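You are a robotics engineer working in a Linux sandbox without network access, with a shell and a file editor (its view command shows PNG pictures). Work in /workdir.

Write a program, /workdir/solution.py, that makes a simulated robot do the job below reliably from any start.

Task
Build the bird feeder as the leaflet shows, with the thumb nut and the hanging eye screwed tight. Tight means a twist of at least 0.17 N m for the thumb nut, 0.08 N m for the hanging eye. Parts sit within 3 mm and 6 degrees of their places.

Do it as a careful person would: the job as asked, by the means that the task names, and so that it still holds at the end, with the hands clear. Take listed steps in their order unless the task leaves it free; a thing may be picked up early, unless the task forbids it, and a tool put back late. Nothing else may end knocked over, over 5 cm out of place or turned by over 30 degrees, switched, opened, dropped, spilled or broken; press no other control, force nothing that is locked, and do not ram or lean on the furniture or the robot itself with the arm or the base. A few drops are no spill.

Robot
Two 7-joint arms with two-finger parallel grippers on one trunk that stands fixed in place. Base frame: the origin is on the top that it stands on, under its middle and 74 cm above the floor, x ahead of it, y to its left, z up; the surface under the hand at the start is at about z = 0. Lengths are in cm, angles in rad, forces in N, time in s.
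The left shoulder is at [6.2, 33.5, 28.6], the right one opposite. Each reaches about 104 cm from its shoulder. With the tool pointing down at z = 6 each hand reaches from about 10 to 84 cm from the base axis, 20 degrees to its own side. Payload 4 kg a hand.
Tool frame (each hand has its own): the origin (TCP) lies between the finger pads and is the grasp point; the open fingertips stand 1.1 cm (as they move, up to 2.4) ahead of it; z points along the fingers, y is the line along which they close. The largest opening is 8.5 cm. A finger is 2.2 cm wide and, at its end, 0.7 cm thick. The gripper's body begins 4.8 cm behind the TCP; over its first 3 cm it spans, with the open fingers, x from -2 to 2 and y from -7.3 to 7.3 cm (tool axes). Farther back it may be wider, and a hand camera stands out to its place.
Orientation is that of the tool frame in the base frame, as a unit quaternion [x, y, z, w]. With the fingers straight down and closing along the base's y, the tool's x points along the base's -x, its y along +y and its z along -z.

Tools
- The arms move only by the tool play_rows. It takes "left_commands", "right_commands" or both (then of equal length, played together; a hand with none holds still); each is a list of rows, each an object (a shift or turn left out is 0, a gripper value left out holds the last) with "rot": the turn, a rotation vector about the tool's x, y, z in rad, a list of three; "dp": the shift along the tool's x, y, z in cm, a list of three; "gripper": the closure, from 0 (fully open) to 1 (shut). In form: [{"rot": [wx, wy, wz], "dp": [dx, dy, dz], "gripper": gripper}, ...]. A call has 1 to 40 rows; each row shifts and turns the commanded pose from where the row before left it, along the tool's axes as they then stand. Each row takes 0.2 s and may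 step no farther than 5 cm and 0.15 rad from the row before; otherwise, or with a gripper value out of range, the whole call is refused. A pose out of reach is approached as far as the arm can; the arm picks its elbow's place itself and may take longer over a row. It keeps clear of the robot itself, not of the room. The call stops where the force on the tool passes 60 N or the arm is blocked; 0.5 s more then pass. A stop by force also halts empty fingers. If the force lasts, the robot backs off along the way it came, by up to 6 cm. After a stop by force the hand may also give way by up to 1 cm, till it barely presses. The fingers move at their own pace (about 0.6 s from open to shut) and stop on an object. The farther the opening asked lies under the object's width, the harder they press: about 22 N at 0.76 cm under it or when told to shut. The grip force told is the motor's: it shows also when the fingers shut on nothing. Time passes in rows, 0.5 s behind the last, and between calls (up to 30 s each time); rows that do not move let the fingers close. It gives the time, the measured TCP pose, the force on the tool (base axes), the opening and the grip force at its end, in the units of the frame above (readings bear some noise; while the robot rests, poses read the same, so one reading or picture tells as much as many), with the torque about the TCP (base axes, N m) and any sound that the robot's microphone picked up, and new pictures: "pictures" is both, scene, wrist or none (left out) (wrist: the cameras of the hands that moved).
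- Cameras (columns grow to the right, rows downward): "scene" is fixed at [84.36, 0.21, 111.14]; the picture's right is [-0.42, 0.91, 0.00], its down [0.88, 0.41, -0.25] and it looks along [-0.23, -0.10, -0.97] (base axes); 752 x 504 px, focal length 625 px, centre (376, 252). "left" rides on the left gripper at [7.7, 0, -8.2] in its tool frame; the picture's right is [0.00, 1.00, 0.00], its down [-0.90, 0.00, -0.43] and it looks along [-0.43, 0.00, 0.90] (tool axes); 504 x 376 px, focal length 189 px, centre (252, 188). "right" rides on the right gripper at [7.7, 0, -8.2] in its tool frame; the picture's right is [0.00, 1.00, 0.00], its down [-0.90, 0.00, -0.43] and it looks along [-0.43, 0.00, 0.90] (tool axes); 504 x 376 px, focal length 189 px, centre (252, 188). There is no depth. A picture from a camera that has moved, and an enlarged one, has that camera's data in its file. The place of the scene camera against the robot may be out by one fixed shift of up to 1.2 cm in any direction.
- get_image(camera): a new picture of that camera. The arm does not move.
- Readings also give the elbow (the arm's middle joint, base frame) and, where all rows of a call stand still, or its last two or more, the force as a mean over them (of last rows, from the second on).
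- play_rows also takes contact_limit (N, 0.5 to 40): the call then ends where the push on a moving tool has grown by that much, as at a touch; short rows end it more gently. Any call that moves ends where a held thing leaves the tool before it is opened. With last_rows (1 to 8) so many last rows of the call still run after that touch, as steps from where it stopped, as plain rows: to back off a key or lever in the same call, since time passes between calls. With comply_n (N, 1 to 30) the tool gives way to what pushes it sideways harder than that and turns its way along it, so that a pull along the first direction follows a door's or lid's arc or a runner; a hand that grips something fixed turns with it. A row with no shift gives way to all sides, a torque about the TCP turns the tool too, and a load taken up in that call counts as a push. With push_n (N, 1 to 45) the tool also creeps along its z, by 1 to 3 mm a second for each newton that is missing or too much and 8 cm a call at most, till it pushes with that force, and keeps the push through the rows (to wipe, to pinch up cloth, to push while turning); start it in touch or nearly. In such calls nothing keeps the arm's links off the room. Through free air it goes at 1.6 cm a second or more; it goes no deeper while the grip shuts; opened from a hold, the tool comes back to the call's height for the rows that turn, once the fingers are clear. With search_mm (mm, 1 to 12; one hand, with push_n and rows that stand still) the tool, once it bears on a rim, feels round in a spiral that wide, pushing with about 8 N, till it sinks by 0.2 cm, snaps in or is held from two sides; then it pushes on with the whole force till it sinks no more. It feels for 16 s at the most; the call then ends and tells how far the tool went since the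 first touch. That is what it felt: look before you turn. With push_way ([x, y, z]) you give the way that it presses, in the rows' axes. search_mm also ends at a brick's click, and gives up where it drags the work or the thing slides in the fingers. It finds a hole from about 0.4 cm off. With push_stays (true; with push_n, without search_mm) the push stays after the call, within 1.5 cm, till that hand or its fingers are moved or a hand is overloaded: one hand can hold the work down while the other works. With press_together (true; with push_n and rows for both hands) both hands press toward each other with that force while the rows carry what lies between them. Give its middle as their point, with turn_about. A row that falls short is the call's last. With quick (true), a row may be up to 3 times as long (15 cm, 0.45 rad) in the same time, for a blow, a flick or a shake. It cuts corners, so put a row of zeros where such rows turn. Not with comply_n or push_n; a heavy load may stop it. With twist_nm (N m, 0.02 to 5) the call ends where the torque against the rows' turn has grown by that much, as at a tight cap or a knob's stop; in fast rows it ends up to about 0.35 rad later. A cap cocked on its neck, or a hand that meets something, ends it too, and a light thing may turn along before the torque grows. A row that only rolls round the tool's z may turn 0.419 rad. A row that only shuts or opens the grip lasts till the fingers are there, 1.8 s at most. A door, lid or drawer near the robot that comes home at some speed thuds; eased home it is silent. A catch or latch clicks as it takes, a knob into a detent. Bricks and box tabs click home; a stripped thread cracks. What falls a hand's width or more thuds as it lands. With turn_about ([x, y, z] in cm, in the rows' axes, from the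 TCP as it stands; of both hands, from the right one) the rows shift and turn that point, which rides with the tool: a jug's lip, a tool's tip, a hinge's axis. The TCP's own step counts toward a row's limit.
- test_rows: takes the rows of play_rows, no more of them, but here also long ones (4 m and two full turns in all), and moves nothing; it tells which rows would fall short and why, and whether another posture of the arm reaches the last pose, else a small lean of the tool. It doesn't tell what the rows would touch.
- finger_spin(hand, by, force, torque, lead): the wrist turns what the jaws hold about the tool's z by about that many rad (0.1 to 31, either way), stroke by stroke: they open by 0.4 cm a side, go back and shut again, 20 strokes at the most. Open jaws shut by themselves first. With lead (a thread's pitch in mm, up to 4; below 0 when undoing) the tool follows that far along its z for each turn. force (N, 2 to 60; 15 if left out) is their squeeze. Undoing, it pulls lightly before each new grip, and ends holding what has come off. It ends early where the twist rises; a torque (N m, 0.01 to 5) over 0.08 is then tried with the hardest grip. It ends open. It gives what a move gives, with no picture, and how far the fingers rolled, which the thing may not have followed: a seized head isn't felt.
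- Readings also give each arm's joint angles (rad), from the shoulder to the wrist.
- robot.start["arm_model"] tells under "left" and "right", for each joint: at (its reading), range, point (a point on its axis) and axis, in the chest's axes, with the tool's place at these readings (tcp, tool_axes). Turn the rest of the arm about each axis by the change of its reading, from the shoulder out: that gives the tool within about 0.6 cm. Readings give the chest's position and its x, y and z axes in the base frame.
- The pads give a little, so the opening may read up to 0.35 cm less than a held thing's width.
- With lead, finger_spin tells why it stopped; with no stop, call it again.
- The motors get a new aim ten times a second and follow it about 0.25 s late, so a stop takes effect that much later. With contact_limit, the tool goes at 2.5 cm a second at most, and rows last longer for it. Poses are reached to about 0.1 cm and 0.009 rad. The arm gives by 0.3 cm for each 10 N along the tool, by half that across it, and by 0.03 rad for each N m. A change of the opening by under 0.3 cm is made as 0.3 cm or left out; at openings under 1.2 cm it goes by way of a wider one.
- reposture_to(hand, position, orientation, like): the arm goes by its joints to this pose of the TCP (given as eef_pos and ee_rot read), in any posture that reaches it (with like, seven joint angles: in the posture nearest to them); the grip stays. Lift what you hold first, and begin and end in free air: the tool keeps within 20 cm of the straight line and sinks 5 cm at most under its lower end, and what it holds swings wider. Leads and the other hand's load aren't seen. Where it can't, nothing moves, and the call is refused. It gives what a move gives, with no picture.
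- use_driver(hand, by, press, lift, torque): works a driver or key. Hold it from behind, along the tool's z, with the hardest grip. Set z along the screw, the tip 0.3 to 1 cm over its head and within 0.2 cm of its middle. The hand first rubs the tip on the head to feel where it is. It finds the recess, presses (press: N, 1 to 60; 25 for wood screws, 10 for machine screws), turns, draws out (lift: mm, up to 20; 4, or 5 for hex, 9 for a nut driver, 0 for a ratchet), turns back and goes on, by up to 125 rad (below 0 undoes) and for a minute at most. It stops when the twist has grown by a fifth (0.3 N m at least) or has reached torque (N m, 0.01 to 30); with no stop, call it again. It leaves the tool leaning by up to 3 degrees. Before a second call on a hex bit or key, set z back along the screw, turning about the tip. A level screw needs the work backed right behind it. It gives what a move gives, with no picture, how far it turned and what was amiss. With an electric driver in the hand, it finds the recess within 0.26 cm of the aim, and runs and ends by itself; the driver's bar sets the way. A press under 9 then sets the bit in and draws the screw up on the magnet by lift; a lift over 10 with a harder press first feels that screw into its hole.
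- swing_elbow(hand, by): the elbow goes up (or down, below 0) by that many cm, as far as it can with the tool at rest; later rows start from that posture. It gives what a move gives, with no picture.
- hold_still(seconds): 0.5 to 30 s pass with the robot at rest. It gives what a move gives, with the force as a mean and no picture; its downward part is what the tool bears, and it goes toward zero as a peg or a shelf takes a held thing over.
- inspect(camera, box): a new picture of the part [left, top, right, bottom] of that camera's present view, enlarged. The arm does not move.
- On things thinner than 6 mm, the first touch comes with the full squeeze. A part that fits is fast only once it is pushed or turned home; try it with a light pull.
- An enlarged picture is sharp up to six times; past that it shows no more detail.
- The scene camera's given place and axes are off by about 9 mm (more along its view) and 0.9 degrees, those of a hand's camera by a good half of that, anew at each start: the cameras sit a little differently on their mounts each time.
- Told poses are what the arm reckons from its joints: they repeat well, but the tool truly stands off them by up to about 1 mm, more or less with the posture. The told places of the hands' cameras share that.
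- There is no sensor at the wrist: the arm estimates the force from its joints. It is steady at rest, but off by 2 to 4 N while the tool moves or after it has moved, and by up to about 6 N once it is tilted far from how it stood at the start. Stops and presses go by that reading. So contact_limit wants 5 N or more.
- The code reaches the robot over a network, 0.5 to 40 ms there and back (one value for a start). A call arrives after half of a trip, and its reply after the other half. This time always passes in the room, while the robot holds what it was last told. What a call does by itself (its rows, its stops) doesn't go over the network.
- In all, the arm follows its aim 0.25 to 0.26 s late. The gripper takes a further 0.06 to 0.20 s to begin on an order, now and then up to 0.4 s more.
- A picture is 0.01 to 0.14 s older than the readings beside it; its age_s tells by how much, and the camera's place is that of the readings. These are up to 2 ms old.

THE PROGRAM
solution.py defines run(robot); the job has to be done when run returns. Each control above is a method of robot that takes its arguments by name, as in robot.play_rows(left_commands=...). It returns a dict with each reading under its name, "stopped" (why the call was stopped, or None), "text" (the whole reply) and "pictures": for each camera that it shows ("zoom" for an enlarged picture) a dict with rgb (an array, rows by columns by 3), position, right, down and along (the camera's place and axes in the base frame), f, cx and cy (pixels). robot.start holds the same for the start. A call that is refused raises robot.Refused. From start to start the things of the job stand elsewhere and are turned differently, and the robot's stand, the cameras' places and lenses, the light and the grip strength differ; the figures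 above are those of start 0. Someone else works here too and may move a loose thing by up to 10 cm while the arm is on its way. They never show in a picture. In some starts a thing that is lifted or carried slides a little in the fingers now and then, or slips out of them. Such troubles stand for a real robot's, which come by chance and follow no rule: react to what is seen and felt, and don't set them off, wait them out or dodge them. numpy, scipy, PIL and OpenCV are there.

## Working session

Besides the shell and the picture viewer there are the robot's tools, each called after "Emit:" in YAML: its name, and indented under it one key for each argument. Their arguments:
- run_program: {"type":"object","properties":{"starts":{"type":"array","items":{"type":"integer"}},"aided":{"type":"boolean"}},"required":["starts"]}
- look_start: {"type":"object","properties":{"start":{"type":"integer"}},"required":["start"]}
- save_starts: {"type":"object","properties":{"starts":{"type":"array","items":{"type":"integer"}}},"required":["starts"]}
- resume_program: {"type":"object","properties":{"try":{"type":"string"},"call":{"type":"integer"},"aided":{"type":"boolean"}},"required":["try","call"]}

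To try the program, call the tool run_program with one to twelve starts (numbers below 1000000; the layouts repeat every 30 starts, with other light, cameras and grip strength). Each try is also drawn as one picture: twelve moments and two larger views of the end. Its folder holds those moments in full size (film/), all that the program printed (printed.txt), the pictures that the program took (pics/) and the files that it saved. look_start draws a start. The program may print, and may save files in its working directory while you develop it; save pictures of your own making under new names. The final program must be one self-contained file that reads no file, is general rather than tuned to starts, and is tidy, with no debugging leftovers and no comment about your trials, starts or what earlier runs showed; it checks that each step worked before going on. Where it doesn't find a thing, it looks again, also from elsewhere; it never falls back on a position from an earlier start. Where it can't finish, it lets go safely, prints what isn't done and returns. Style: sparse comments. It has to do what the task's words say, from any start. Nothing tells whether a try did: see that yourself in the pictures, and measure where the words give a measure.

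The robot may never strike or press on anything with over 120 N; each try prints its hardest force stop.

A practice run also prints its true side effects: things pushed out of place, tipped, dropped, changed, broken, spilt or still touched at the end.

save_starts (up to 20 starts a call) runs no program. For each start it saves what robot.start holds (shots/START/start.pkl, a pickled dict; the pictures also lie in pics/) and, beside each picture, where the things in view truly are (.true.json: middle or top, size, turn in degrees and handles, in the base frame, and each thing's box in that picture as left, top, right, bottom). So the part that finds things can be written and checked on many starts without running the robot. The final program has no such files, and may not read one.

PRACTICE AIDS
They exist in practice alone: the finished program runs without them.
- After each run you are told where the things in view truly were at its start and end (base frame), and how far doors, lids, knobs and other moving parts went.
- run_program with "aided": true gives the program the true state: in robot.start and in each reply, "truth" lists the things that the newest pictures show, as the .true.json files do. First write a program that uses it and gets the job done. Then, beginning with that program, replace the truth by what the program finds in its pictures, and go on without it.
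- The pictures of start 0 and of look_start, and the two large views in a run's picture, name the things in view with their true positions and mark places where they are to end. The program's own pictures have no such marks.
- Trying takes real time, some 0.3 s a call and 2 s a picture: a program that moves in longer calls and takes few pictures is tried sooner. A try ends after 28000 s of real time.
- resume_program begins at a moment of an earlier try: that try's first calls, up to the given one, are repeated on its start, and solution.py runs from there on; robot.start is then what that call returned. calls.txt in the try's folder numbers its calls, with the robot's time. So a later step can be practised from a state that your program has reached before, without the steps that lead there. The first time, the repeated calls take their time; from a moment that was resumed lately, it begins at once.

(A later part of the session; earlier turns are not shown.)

```bash
cd /workdir; cat > tmp/mont.py <<'E'
import json,pickle,glob,numpy as np,collections,cv2
ims=[]
for s in range(40):
    st=pickle.load(open(f'shots/{s}/start.pkl','rb'))
    im=st['pictures']['scene']['rgb'][:,:,::-1].copy()
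    cv2.putText(im,str(s),(5,30),0,1,(0,0,255),2)
    ims.append(im)
for k in range(0,36,6):
    m=np.vstack([np.hstack(ims[k+2*r:k+2*r+2]) for r in range(3)])
    cv2.imwrite(f'tmp/m{k}.jpg',m,[1,90])
E
python3 tmp/mont.py; cat > tmp/sum2.py <<'E'
import json,pickle,glob,numpy as np,collections,cv2
R=collections.defaultdict(list)
for s in range(40):
    st=pickle.load(open(f'shots/{s}/start.pkl','rb'))
    th={}
    for c in ['scene','left','right']:
        for t in json.load(open(f'shots/{s}/pics/000_{c}.true.json'))['things']:
            th[(t['name'],tuple(t['centre']))]=t
    g=lambda n:[t for t in th.values() if t['name']==n]
    b=g('feeder base')[0]; l=g('leaflet'); h=g('perch holder')
    print(s,'base',b['centre'][:2],b['yaw'],'leaf',l and (l[0]['centre'][:2],l[0]['yaw']),'hold',h and (h[0]['centre'][:2],h[0]['yaw']),'perchz',[(t['centre'][2],t['tilt']) for t in g('perch')], 'L',st['left_eef_pos'],'R',st['right_eef_pos'])
    for t in th.values(): R[t['name']].append(t['centre']+t['size']+[t['tilt']])
for k,v in R.items():
    v=np.array(v); print(k,v.min(0),v.max(0))
E
python3 tmp/sum2.py
```

```text
0 base [47.5, -17.2] -43.0 leaf ([38.5, -49.9], 129.0) hold ([64.3, -20.5], 135.0) perchz [(2.3, 0), (2.3, 0), (2.3, 0), (2.3, 0)] L [45.68, 4.83, 25.38] R [50.52, -40.84, 33.84]
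1 base [49.7, -10.1] 140.0 leaf ([37.8, -47.8], 126.0) hold ([62.1, -20.8], 119.0) perchz [(2.3, 0), (2.3, 0), (3.5, 0), (2.3, 0)] L [42.96, 16.37, 30.19] R [46.04, -28.93, 31.14]
2 base [52.8, 0.0] -67.0 leaf ([39.4, -47.3], 116.0) hold ([64.3, -20.5], 135.0) perchz [(2.3, 0), (2.3, 0), (2.3, 0), (2.3, 0)] L [49.45, 22.48, 24.51] R [42.35, -17.92, 33.26]
3 base [47.3, -4.4] -56.0 leaf ([57.2, -50.0], 134.0) hold ([65.2, -20.2], 136.0) perchz [(2.3, 0), (2.3, 0), (2.3, 0), (2.3, 0)] L [42.56, 17.54, 33.3] R [51.68, -31.88, 29.66]
4 base [47.0, 20.4] 0.0 leaf [] hold [] perchz [(2.3, 0), (2.3, 0), (2.3, 0), (2.3, 0)] L [50.48, 41.43, 33.44] R [48.17, -54.93, 30.19]
5 base [47.1, -8.9] -162.0 leaf ([42.6, -50.1], 137.0) hold ([64.3, -20.5], 135.0) perchz [(2.3, 0), (2.3, 0), (2.3, 0), (2.3, 0)] L [44.82, 10.47, 25.19] R [42.26, -18.28, 31.82]
6 base [50.9, -9.8] -118.0 leaf ([37.6, -49.8], 150.0) hold ([60.6, -24.5], 142.0) perchz [(2.3, 0), (2.3, 0), (2.3, 0), (3.5, 0)] L [44.88, 10.0, 30.19] R [40.96, -20.9, 34.16]
7 base [45.0, -9.9] 59.0 leaf ([43.8, -50.3], 145.0) hold ([54.6, -25.5], 118.0) perchz [(2.3, 0), (2.3, 0), (0.5, 86), (2.3, 0)] L [44.55, 11.24, 27.91] R [49.34, -22.75, 25.21]
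8 base [56.0, -9.4] 172.0 leaf ([40.6, 15.7], -8.0) hold ([35.0, -16.0], 0.0) perchz [(2.3, 0), (2.3, 0), (2.3, 0), (2.3, 0)] L [54.09, 5.65, 28.47] R [46.78, -36.55, 31.33]
9 base [32.1, 7.2] 137.0 leaf ([26.8, -26.3], 133.0) hold ([50.2, -6.4], 135.0) perchz [(2.3, 0), (2.3, 0), (2.3, 0), (2.3, 0)] L [38.64, 24.93, 32.8] R [45.48, -6.8, 27.24]
10 base [46.8, -12.1] -176.0 leaf ([39.4, -42.6], 140.0) hold ([64.3, -20.5], 135.0) perchz [(2.3, 0), (2.3, 0), (2.3, 0), (2.3, 0)] L [43.15, 16.0, 33.72] R [41.87, -19.01, 32.0]
11 base [44.0, 2.9] 129.0 leaf ([39.2, -44.2], 127.0) hold ([57.3, -13.4], 135.0) perchz [(2.3, 0), (2.3, 0), (2.3, 0), (2.3, 0)] L [40.4, 21.94, 33.86] R [44.53, -11.49, 31.27]
12 base [48.7, -11.7] 89.0 leaf ([48.0, -47.1], 129.0) hold ([64.3, -20.5], 135.0) perchz [(2.3, 0), (2.3, 0), (2.3, 0), (2.3, 0)] L [44.17, 12.83, 30.36] R [50.84, -19.2, 24.53]
13 base [46.9, -4.9] -92.0 leaf ([38.4, -50.6], 145.0) hold ([62.6, -18.8], 115.0) perchz [(2.3, 0), (2.3, 0), (3.5, 0), (2.3, 0)] L [53.52, 9.48, 25.14] R [49.63, -41.06, 24.73]
14 base [50.3, -1.8] -62.0 leaf ([31.9, -49.0], 148.0) hold ([57.3, -20.5], 135.0) perchz [(2.3, 0), (2.3, 0), (2.3, 0), (2.3, 0)] L [44.49, 11.56, 32.53] R [46.39, -35.57, 25.13]
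15 base [48.6, 1.5] 9.0 leaf ([36.0, -46.8], 129.0) hold ([53.7, -17.0], 135.0) perchz [(2.3, 0), (2.3, 0), (2.3, 0), (2.3, 0)] L [41.1, 20.58, 34.84] R [43.82, -13.94, 31.86]
16 base [36.1, 8.2] 24.0 leaf ([51.6, -21.6], -172.0) hold ([55.0, 16.0], 180.0) perchz [(2.3, 0), (2.3, 0), (2.3, 0), (2.3, 0)] L [41.55, 47.56, 32.29] R [37.6, -0.9, 26.66]
17 base [38.9, 4.5] 133.0 leaf ([32.2, -31.9], 137.0) hold ([53.7, -9.9], 135.0) perchz [(2.3, 0), (2.3, 0), (2.3, 0), (2.3, 0)] L [44.96, 30.5, 31.9] R [44.88, -10.21, 25.2]
18 base [55.4, 19.8] -112.0 leaf ([19.0, 4.3], 89.0) hold ([47.1, 2.9], 92.0) perchz [(2.3, 0), (2.3, 0), (2.3, 0), (2.3, 0)] L [45.43, 46.01, 33.0] R [37.42, -3.93, 34.21]
19 base [51.6, -9.1] 136.0 leaf ([51.2, -48.2], 136.0) hold ([64.3, -20.5], 135.0) perchz [(2.3, 0), (2.3, 0), (2.3, 0), (2.3, 0)] L [43.3, 15.48, 26.11] R [41.46, -19.95, 26.68]
20 base [42.6, 7.8] 44.0 leaf ([39.1, -43.3], 126.0) hold ([53.7, -17.0], 135.0) perchz [(2.3, 0), (2.3, 0), (2.3, 0), (2.3, 0)] L [42.09, 18.4, 34.61] R [40.83, -21.2, 34.19]
21 base [38.7, -10.6] -82.0 leaf ([20.2, 17.2], 1.0) hold ([25.0, -16.0], 0.0) perchz [(2.3, 0), (2.3, 0), (2.3, 0), (2.3, 0)] L [45.26, -8.58, 28.82] R [43.6, -53.15, 29.22]
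22 base [55.1, -8.7] -83.0 leaf ([24.0, 16.7], -1.0) hold ([39.1, -8.3], -8.0) perchz [(2.3, 0), (3.5, 0), (2.3, 0), (2.3, 0)] L [53.94, 6.55, 33.31] R [39.16, -37.61, 30.6]
23 base [44.7, -9.7] -5.0 leaf ([39.2, -43.6], 128.0) hold ([59.5, -20.9], 142.0) perchz [(2.3, 0), (2.3, 0), (1.2, 68), (2.3, 0)] L [42.49, 17.56, 27.64] R [54.69, -26.86, 24.83]
24 base [48.7, -21.8] 7.0 leaf ([24.5, -61.7], 97.0) hold ([51.0, -50.0], 90.0) perchz [(2.3, 0), (2.3, 0), (2.3, 0), (2.3, 0)] L [37.41, -4.17, 27.4] R [46.8, -44.92, 32.68]
25 base [38.9, 28.4] -72.0 leaf ([49.8, -22.7], 165.0) hold ([55.5, 19.0], 180.0) perchz [(2.3, 0), (2.3, 0), (2.3, 0), (3.5, 0)] L [46.3, 52.83, 27.98] R [37.61, 0.05, 26.39]
26 base [63.9, 32.7] -161.0 leaf ([18.7, 3.7], 88.0) hold ([51.0, 10.0], 90.0) perchz [(2.3, 0), (2.3, 0), (2.3, 0), (2.3, 0)] L [43.56, 52.98, 32.95] R [37.6, -1.62, 29.15]
27 base [45.1, -11.6] -141.0 leaf ([46.4, -51.3], 147.0) hold ([64.3, -20.5], 135.0) perchz [(2.3, 0), (2.3, 0), (2.3, 0), (2.3, 0)] L [42.99, 16.04, 32.41] R [49.08, -23.32, 31.26]
28 base [46.4, -8.1] -120.0 leaf ([33.3, -50.5], 155.0) hold ([57.3, -20.5], 135.0) perchz [(2.3, 0), (2.3, 0), (2.3, 0), (2.3, 0)] L [43.52, 14.77, 27.63] R [47.84, -25.91, 25.57]
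29 base [23.1, 24.3] -162.0 leaf ([58.5, 17.0], -132.0) hold ([34.6, 43.1], -135.0) perchz [(2.3, 0), (2.3, 0), (2.3, 0), (2.3, 0)] L [41.27, 47.07, 31.03] R [37.18, 5.49, 33.37]
30 base [47.5, -17.2] -43.0 leaf ([38.5, -49.9], 129.0) hold ([64.3, -20.5], 135.0) perchz [(2.3, 0), (2.3, 0), (2.3, 0), (2.3, 0)] L [45.31, 7.87, 31.33] R [51.11, -41.72, 28.94]
31 base [49.7, -10.1] 140.0 leaf ([37.8, -47.8], 126.0) hold ([62.1, -20.8], 119.0) perchz [(2.3, 0), (2.3, 0), (3.5, 0), (2.3, 0)] L [43.18, 15.75, 34.15] R [41.99, -18.77, 27.01]
32 base [52.8, 0.0] -67.0 leaf ([39.4, -47.3], 116.0) hold ([64.3, -20.5], 135.0) perchz [(2.3, 0), (2.3, 0), (2.3, 0), (2.3, 0)] L [42.24, 18.1, 31.9] R [48.12, -25.33, 27.97]
33 base [47.3, -4.4] -56.0 leaf ([57.2, -50.0], 134.0) hold ([65.2, -20.2], 136.0) perchz [(2.3, 0), (2.3, 0), (2.3, 0), (2.3, 0)] L [45.08, 8.84, 25.64] R [47.4, -26.45, 34.91]
34 base [47.0, 20.5] 0.0 leaf ([21.6, -0.2], 97.0) hold ([51.0, 0.0], 90.0) perchz [(2.3, 0), (2.3, 0), (2.3, 0), (2.3, 0)] L [45.3, 30.1, 26.14] R [48.21, -54.92, 28.11]
35 base [47.1, -8.9] -162.0 leaf ([42.6, -50.1], 137.0) hold ([64.3, -20.5], 135.0) perchz [(2.3, 0), (2.3, 0), (2.3, 0), (2.3, 0)] L [50.28, 20.58, 26.19] R [45.2, -30.17, 27.83]
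36 base [50.9, -9.8] -118.0 leaf ([37.6, -49.8], 150.0) hold ([60.6, -24.5], 142.0) perchz [(2.3, 0), (2.3, 0), (2.3, 0), (3.5, 0)] L [44.52, 11.36, 25.46] R [41.31, -20.12, 34.22]
37 base [45.0, -9.9] 59.0 leaf ([43.8, -50.3], 145.0) hold ([54.6, -25.5], 118.0) perchz [(2.3, 0), (2.3, 0), (0.5, 86), (2.3, 0)] L [44.19, 12.67, 29.68] R [46.16, -28.75, 26.62]
38 base [56.0, -9.4] 172.0 leaf ([40.6, 15.7], -8.0) hold ([35.0, -16.0], 0.0) perchz [(2.3, 0), (2.3, 0), (2.3, 0), (2.3, 0)] L [53.85, 7.23, 31.81] R [46.77, -38.06, 25.67]
39 base [32.1, 7.2] 137.0 leaf ([26.8, -26.3], 133.0) hold ([50.2, -6.4], 135.0) perchz [(2.3, 0), (2.3, 0), (2.3, 0), (2.3, 0)] L [43.03, 33.22, 33.77] R [44.91, -10.28, 26.38]
feeder base [ 23.1 -21.8  11.3  16.   16.   22.5   0. ] [63.9 32.7 11.3 16.  16.  22.5  0. ]
perch [ 17.9 -45.2   0.5   5.    1.2   4.6   0. ] [86.8 59.3  3.5  5.   1.2  4.6 86. ]
seed cone [ 13.7 -36.3   1.4   4.1   4.1   2.8   0. ] [83.2 52.4  1.4  4.1  4.1  2.8  0. ]
port ring [-11.4 -29.6   1.6   5.9   5.9   3.2   0. ] [92.8 57.1  1.6  5.9  5.9  3.2  0. ]
seed tube [ -2.5 -34.5   2.8   5.    5.    5.5   0. ] [75.2 59.   2.8  5.   5.   5.5  0. ]
feeder roof [  9.6 -62.4   2.3  11.   11.    4.6   0. ] [90.  50.7  2.3 11.  11.   4.6  0. ]
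thumb nut [  1.7 -22.8   0.8   2.5   2.5   1.5   0. ] [68.4 46.1  0.8  2.5  2.5  1.5  0. ]
hanging eye [ 35.2 -36.9   0.8   3.    2.    3.9 108. ] [ 84.6  66.1   0.8   3.    2.    3.9 108. ]
leaflet [ 18.7 -61.7  13.3  42.   19.3  26.5   0. ] [58.5 17.2 13.3 42.  19.3 26.5  0. ]
perch holder [ 25.  -50.    1.1   6.   19.    2.2   0. ] [65.2 43.1  1.1  6.  19.   2.2  0. ]
```

View /workdir/tmp/m0.jpg

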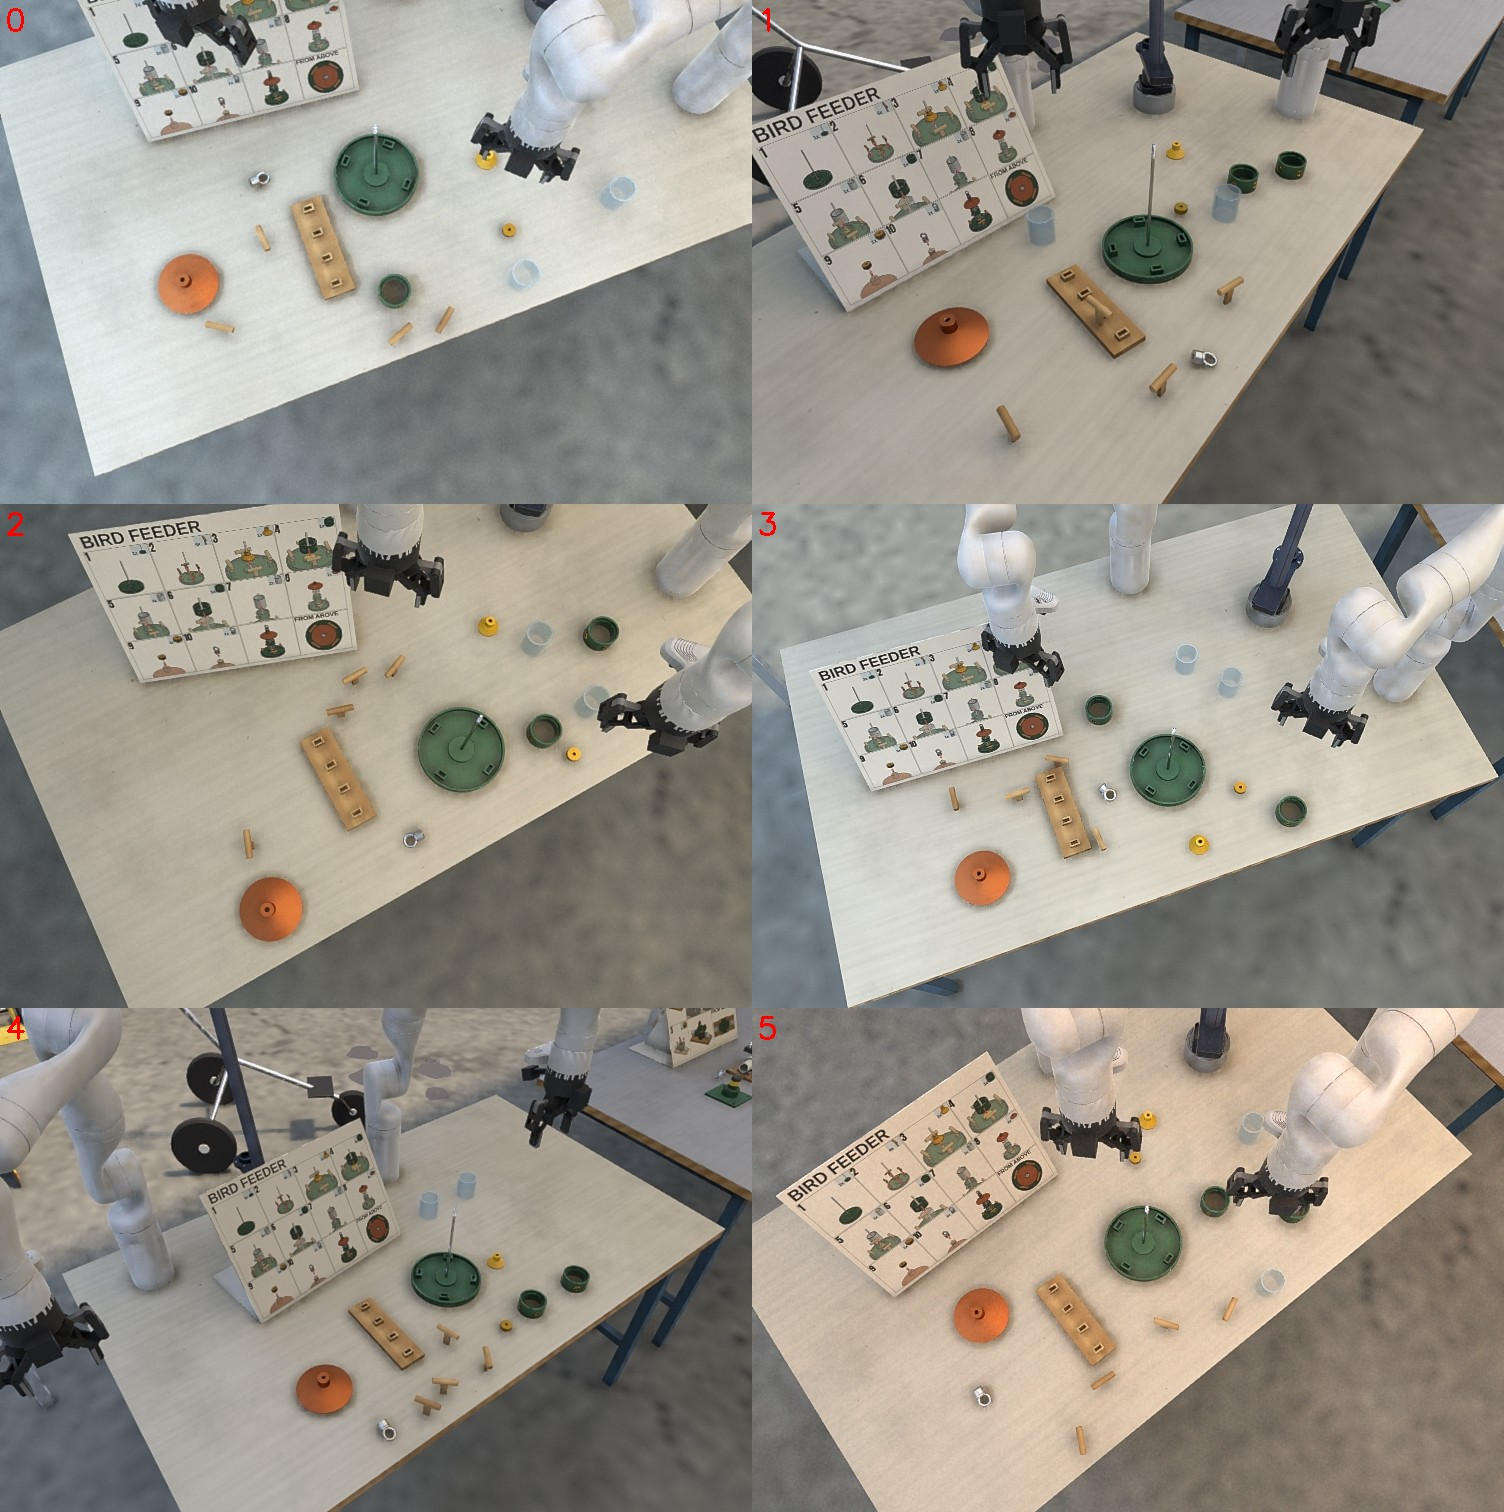

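View /workdir/tmp/m6.jpg

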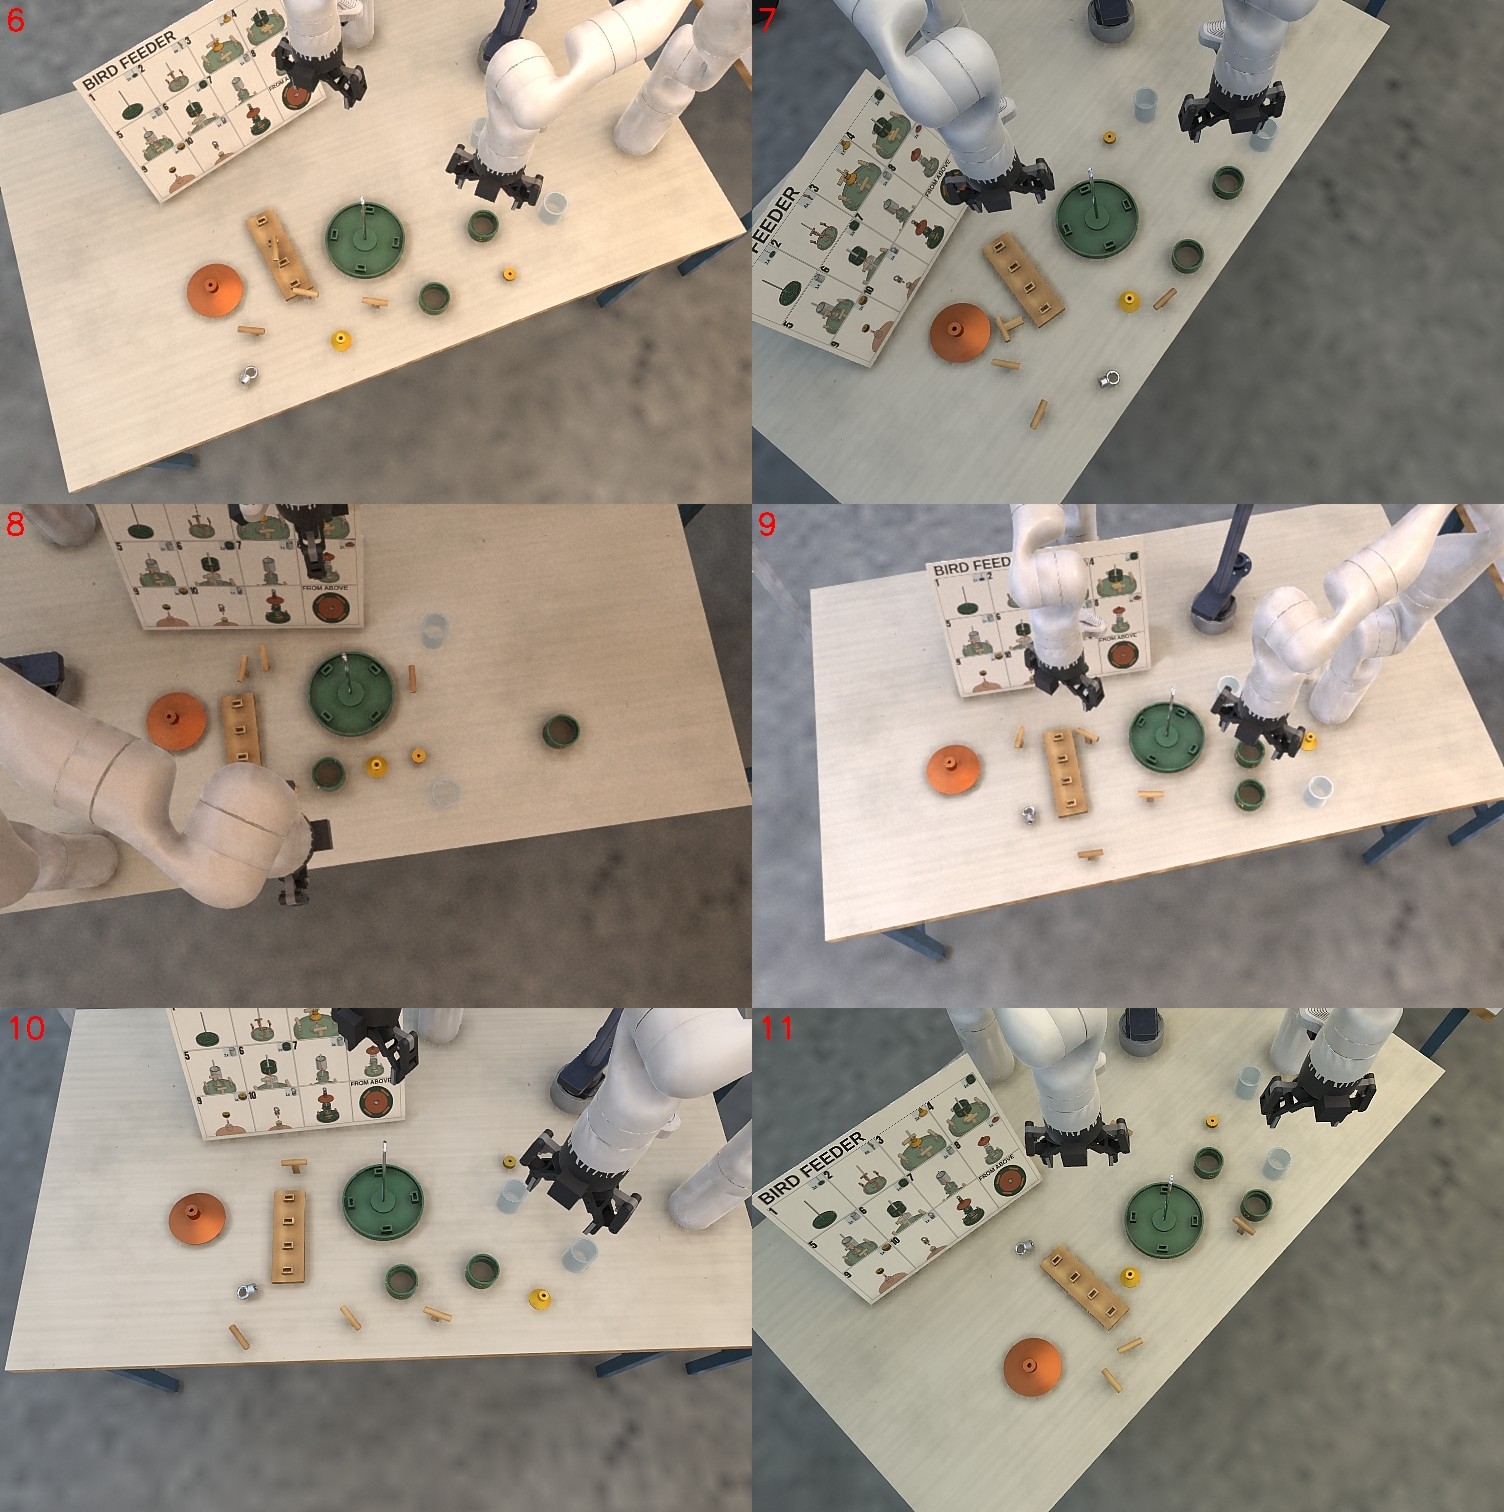

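View /workdir/tmp/m18.jpg

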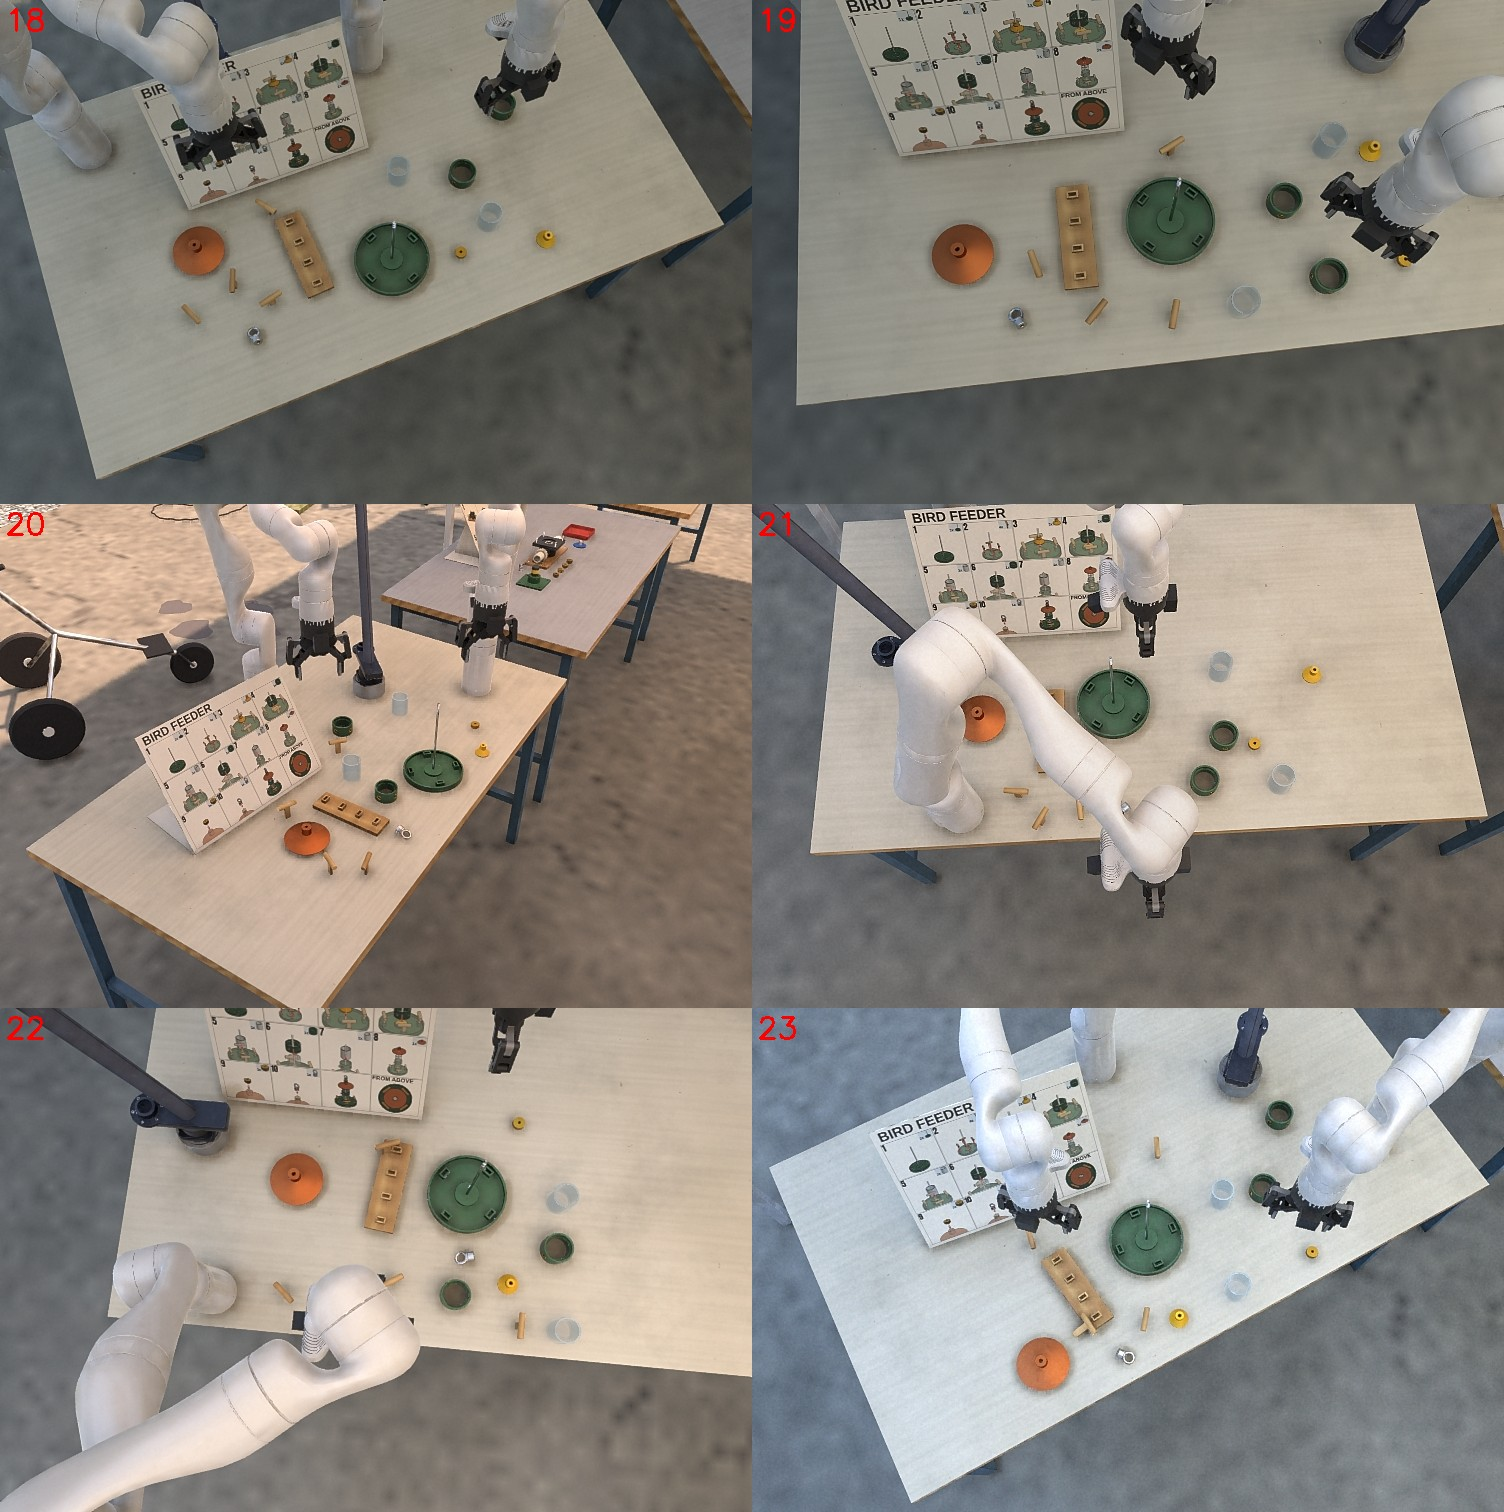

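View /workdir/tmp/m24.jpg

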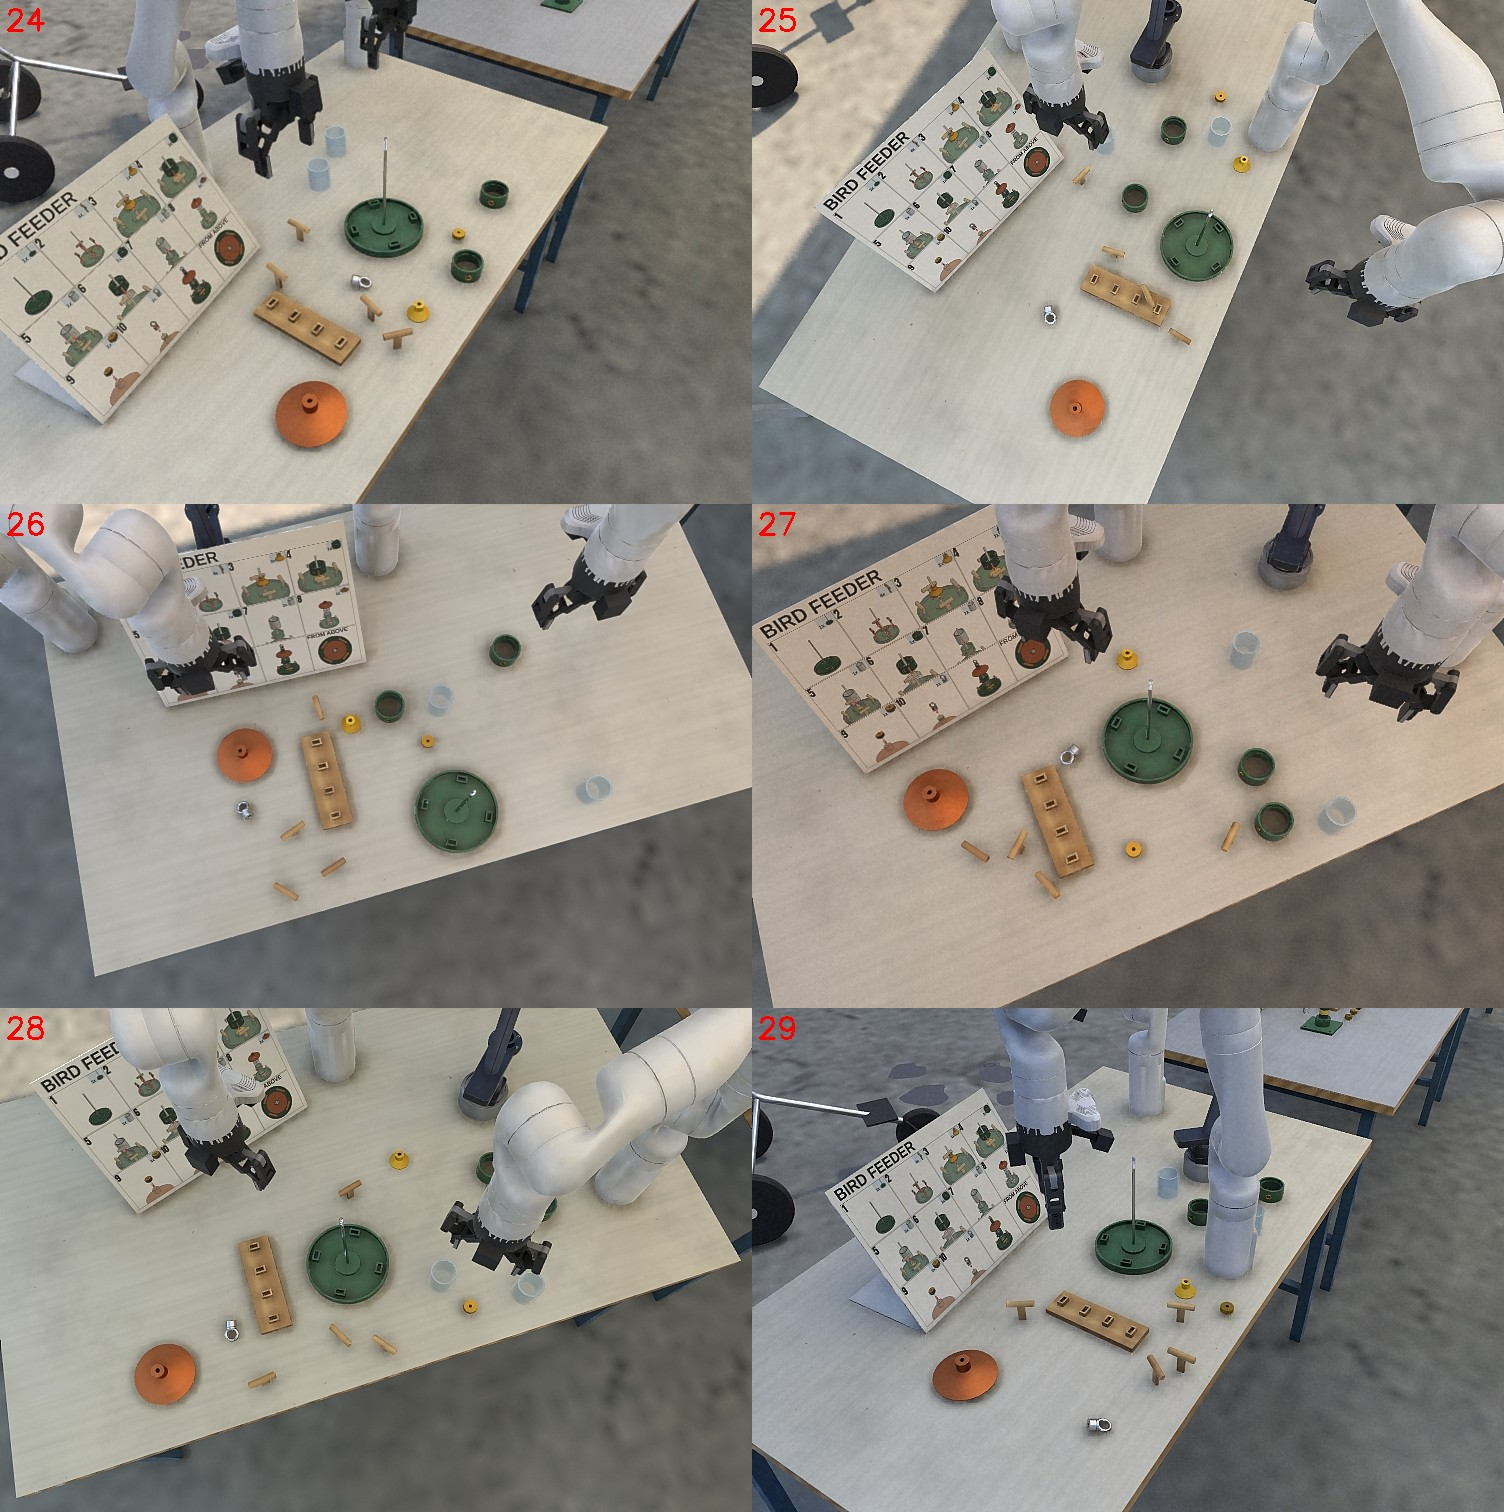

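```bash
cd /workdir; cat > solution.py <<'E'
import numpy as np, cv2
def run(robot):
    def z(name,box,cam='scene'):
        r=robot.inspect(camera=cam,box=[int(b) for b in box])
        p=r['pictures']['zoom']
        print(name,box,p['rgb'].shape,{k:v for k,v in p.items() if k!='rgb'})
        print(r['text'])
        cv2.imwrite(name+'.png',p['rgb'][:,:,::-1])
    z('leaf',[0,30,310,320])
    for i,b in enumerate([[0,110,125,200],[100,80,225,170],[180,60,305,150],[40,170,165,260],[140,140,265,230],[200,120,325,210],[80,230,205,320]]):
        z(f'leaf{i}',b)
    for t in robot.start['truth']['things'] if isinstance(robot.start['truth'],dict) and 'things' in robot.start['truth'] else []:
        pass
    print(robot.start['truth'])
    for n,b in dict(base=[335,195,460,290],rod=[360,130,440,190],rings=[450,140,570,230],holder=[285,260,410,360],roof=[140,290,265,375],eye=[390,330,490,405]).items():
        z(n,b)
E
```

```text
(no output)
```

Emit:
run_program:
  starts: [1]
  aided: true

```text
start 1: the program ran to its end; ended at 1 s after 14 calls; force stops 0; side effects: none; picture: runs/004_start1/film.png
truly, at the start (base frame, cm): feeder base middle [49.7, -10.1, 11.3], turned 140.0 degrees; perch middle [63.1, 0.8, 2.3], turned -61.0 degrees; perch middle [82.4, -33.8, 2.3], turned -155.0 degrees; perch middle [65.8, -20.3, 3.5], turned -144.0 degrees; perch middle [78.4, -12.9, 2.3], turned 132.0 degrees; seed cone middle [21.1, 0.9, 1.4], turned 28.0 degrees; port ring middle [33.1, 12.1, 1.6], turned -143.0 degrees; seed tube middle [43.7, -28.3, 2.8], turned 136.0 degrees; port ring middle [29.9, 23.3, 1.6], turned -75.0 degrees; seed tube middle [41.6, 6.1, 2.8], turned 128.0 degrees; feeder roof middle [64.9, -42.6, 2.3], turned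 -79.0 degrees; thumb nut middle [40.0, -2.0, 0.8], turned 122.0 degrees; hanging eye middle [73.9, -5.5, 0.8], turned 173.0 degrees; leaflet middle [37.8, -47.8, 13.3], turned 126.0 degrees; perch holder middle [62.1, -20.8, 1.1], turned 119.0 degrees
truly, at the end (base frame, cm): feeder base middle [49.7, -10.1, 11.3], turned 140.0 degrees; perch middle [63.1, 0.8, 2.3], turned -61.0 degrees; perch middle [82.4, -33.8, 2.3], turned -155.0 degrees; perch middle [65.8, -20.3, 3.5], turned -144.0 degrees; perch middle [78.4, -12.9, 2.3], turned 132.0 degrees; seed cone middle [21.1, 0.9, 1.4], turned 28.0 degrees; port ring middle [33.1, 12.1, 1.6], turned -143.0 degrees; seed tube middle [43.7, -28.3, 2.8], turned 136.0 degrees; port ring middle [29.9, 23.3, 1.6], turned -75.0 degrees; seed tube middle [41.6, 6.1, 2.8], turned 128.0 degrees; feeder roof middle [64.9, -42.6, 2.3], turned -79.0 degrees; thumb nut middle [40.0, -2.0, 0.8], turned 122.0 degrees; hanging eye middle [73.9, -5.5, 0.8], turned 173.0 degrees; leaflet middle [37.8, -47.8, 13.3], turned 126.0 degrees; perch holder middle [62.1, -20.8, 1.1], turned 119.0 degrees
, 4.6], 'yaw': -79.0, 'tilt': 0, 'foot_top_z': [0.0, 4.6]}, {'name': 'thumb nut', 'centre': [40.0, -2.0, 0.8], 'size': [2.5, 2.5, 1.5], 'yaw': 122.0, 'tilt': 0, 'foot_top_z': [0.0, 1.5]}, {'name': 'hanging eye', 'centre': [73.9, -5.5, 0.8], 'size': [3.0, 2.0, 3.9], 'yaw': 173.0, 'tilt': 108, 'foot_top_z': [-0.8, 2.3]}, {'name': 'leaflet', 'centre': [37.8, -47.8, 13.3], 'size': [42.0, 19.3, 26.5], 'yaw': 126.0, 'tilt': 0, 'foot_top_z': [0.0, 26.5]}, {'name': 'perch holder', 'centre': [62.1, -20.8, 1.1], 'size': [6.0, 19.0, 2.2], 'yaw': 119.0, 'tilt': 0, 'foot_top_z': [0.0, 2.2]}]
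base [335, 195, 460, 290] (504, 752, 3) {'position': array([120.79, -25.73,  71.78]), 'right': array([0.1484, 0.9889, 0.    ]), 'down': array([ 0.6864, -0.103 , -0.7199]), 'along': array([-0.7119,  0.1068, -0.6941]), 'f': 3079.1, 'cx': 261.9, 'cy': 302.4, 'age_s': 0.044}
5.31 times; it has an f, cx and cy of its own
rod [360, 130, 440, 190] (504, 752, 3) {'position': array([120.79, -25.73,  71.78]), 'right': array([0.1484, 0.9889, 0.    ]), 'down': array([ 0.6864, -0.103 , -0.7199]), 'along': array([-0.7119,  0.1068, -0.6941]), 'f': 4875.2, 'cx': 174.4, 'cy': 1024.8, 'age_s': 0.027}
8.40 times; it has an f, cx and cy of its own
rings [450, 140, 570, 230] (504, 752, 3) {'position': array([120.79, -25.73,  71.78]), 'right': array([0.1484, 0.9889, 0.    ]), 'down': array([ 0.6864, -0.103 , -0.7199]), 'along': array([-0.7119,  0.1068, -0.6941]), 'f': 3250.1, 'cx': -374.4, 'cy': 627.2, 'age_s': 0.021}
5.60 times; it has an f, cx and cy of its own
holder [285, 260, 410, 360] (504, 752, 3) {'position': array([120.79, -25.73,  71.78]), 'right': array([0.1484, 0.9889, 0.    ]), 'down': array([ 0.6864, -0.103 , -0.7199]), 'along': array([-0.7119,  0.1068, -0.6941]), 'f': 2925.1, 'cx': 519.6, 'cy': -40.3, 'age_s': 0.047}
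5.04 times; it has an f, cx and cy of its own
roof [140, 290, 265, 375] (504, 752, 3) {'position': array([120.79, -25.73,  71.78]), 'right': array([0.1484, 0.9889, 0.    ]), 'down': array([ 0.6864, -0.103 , -0.7199]), 'along': array([-0.7119,  0.1068, -0.6941]), 'f': 3441.3, 'cx': 1404.8, 'cy': -225.3, 'age_s': 0.018}
5.93 times; it has an f, cx and cy of its own
eye [390, 330, 490, 405] (504, 752, 3) {'position': array([120.79, -25.73,  71.78]), 'right': array([0.1484, 0.9889, 0.    ]), 'down': array([ 0.6864, -0.103 , -0.7199]), 'along': array([-0.7119,  0.1068, -0.6941]), 'f': 3900.2, 'cx': -54.1, 'cy': -524.2, 'age_s': 0.044}
6.72 times; it has an f, cx and cy of its own
```

```bash
cd /workdir; ls runs/004_start1 runs/004_start1/*/; cat runs/004_start1/calls.txt; cd runs/004_start1; python3 -c "
import cv2,numpy as np
r=lambda n:cv2.imread(n+'.png')
def m(ns,o): cv2.imwrite('/workdir/tmp/'+o+'.jpg',np.vstack([np.hstack([r(ns[2*i]),r(ns[2*i+1])]) for i in range(len(ns)//2)]),[1,92])
m(['leaf0','leaf1','leaf2','leaf3','leaf4','leaf5'],'a')
m(['base','rod','rings','holder','roof','eye'],'b')
m(['leaf','leaf6'],'c')
"
```

```text
runs/004_start1:
base.png
calls.txt
eye.png
film
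film.png
holder.png
leaf.png
leaf0.png
leaf1.png
leaf2.png
leaf3.png
leaf4.png
leaf5.png
leaf6.png
pics
printed.txt
rings.png
rod.png
roof.png
solution.py

runs/004_start1/film/:
00_0s.png
01_0s.png
02_0s.png
03_0s.png
04_0s.png
05_0s.png
06_1s.png
07_1s.png
08_1s.png
09_1s.png
10_1s.png
11_1s.png

runs/004_start1/pics/:
000_left.json
000_left.png
000_right.json
000_right.png
000_scene.json
000_scene.png
001_zoom.json
001_zoom.png
002_zoom.json
002_zoom.png
003_zoom.json
003_zoom.png
004_zoom.json
004_zoom.png
005_zoom.json
005_zoom.png
006_zoom.json
006_zoom.png
007_zoom.json
007_zoom.png
008_zoom.json
008_zoom.png
009_zoom.json
009_zoom.png
010_zoom.json
010_zoom.png
011_zoom.json
011_zoom.png
012_zoom.json
012_zoom.png
013_zoom.json
013_zoom.png
014_zoom.json
014_zoom.png
1 0.0 s inspect
2 0.1 s inspect
3 0.2 s inspect
4 0.2 s inspect
5 0.3 s inspect
6 0.3 s inspect
7 0.4 s inspect
8 0.5 s inspect
9 0.5 s inspect
10 0.6 s inspect
11 0.6 s inspect
12 0.7 s inspect
13 0.8 s inspect
14 0.8 s inspect
```

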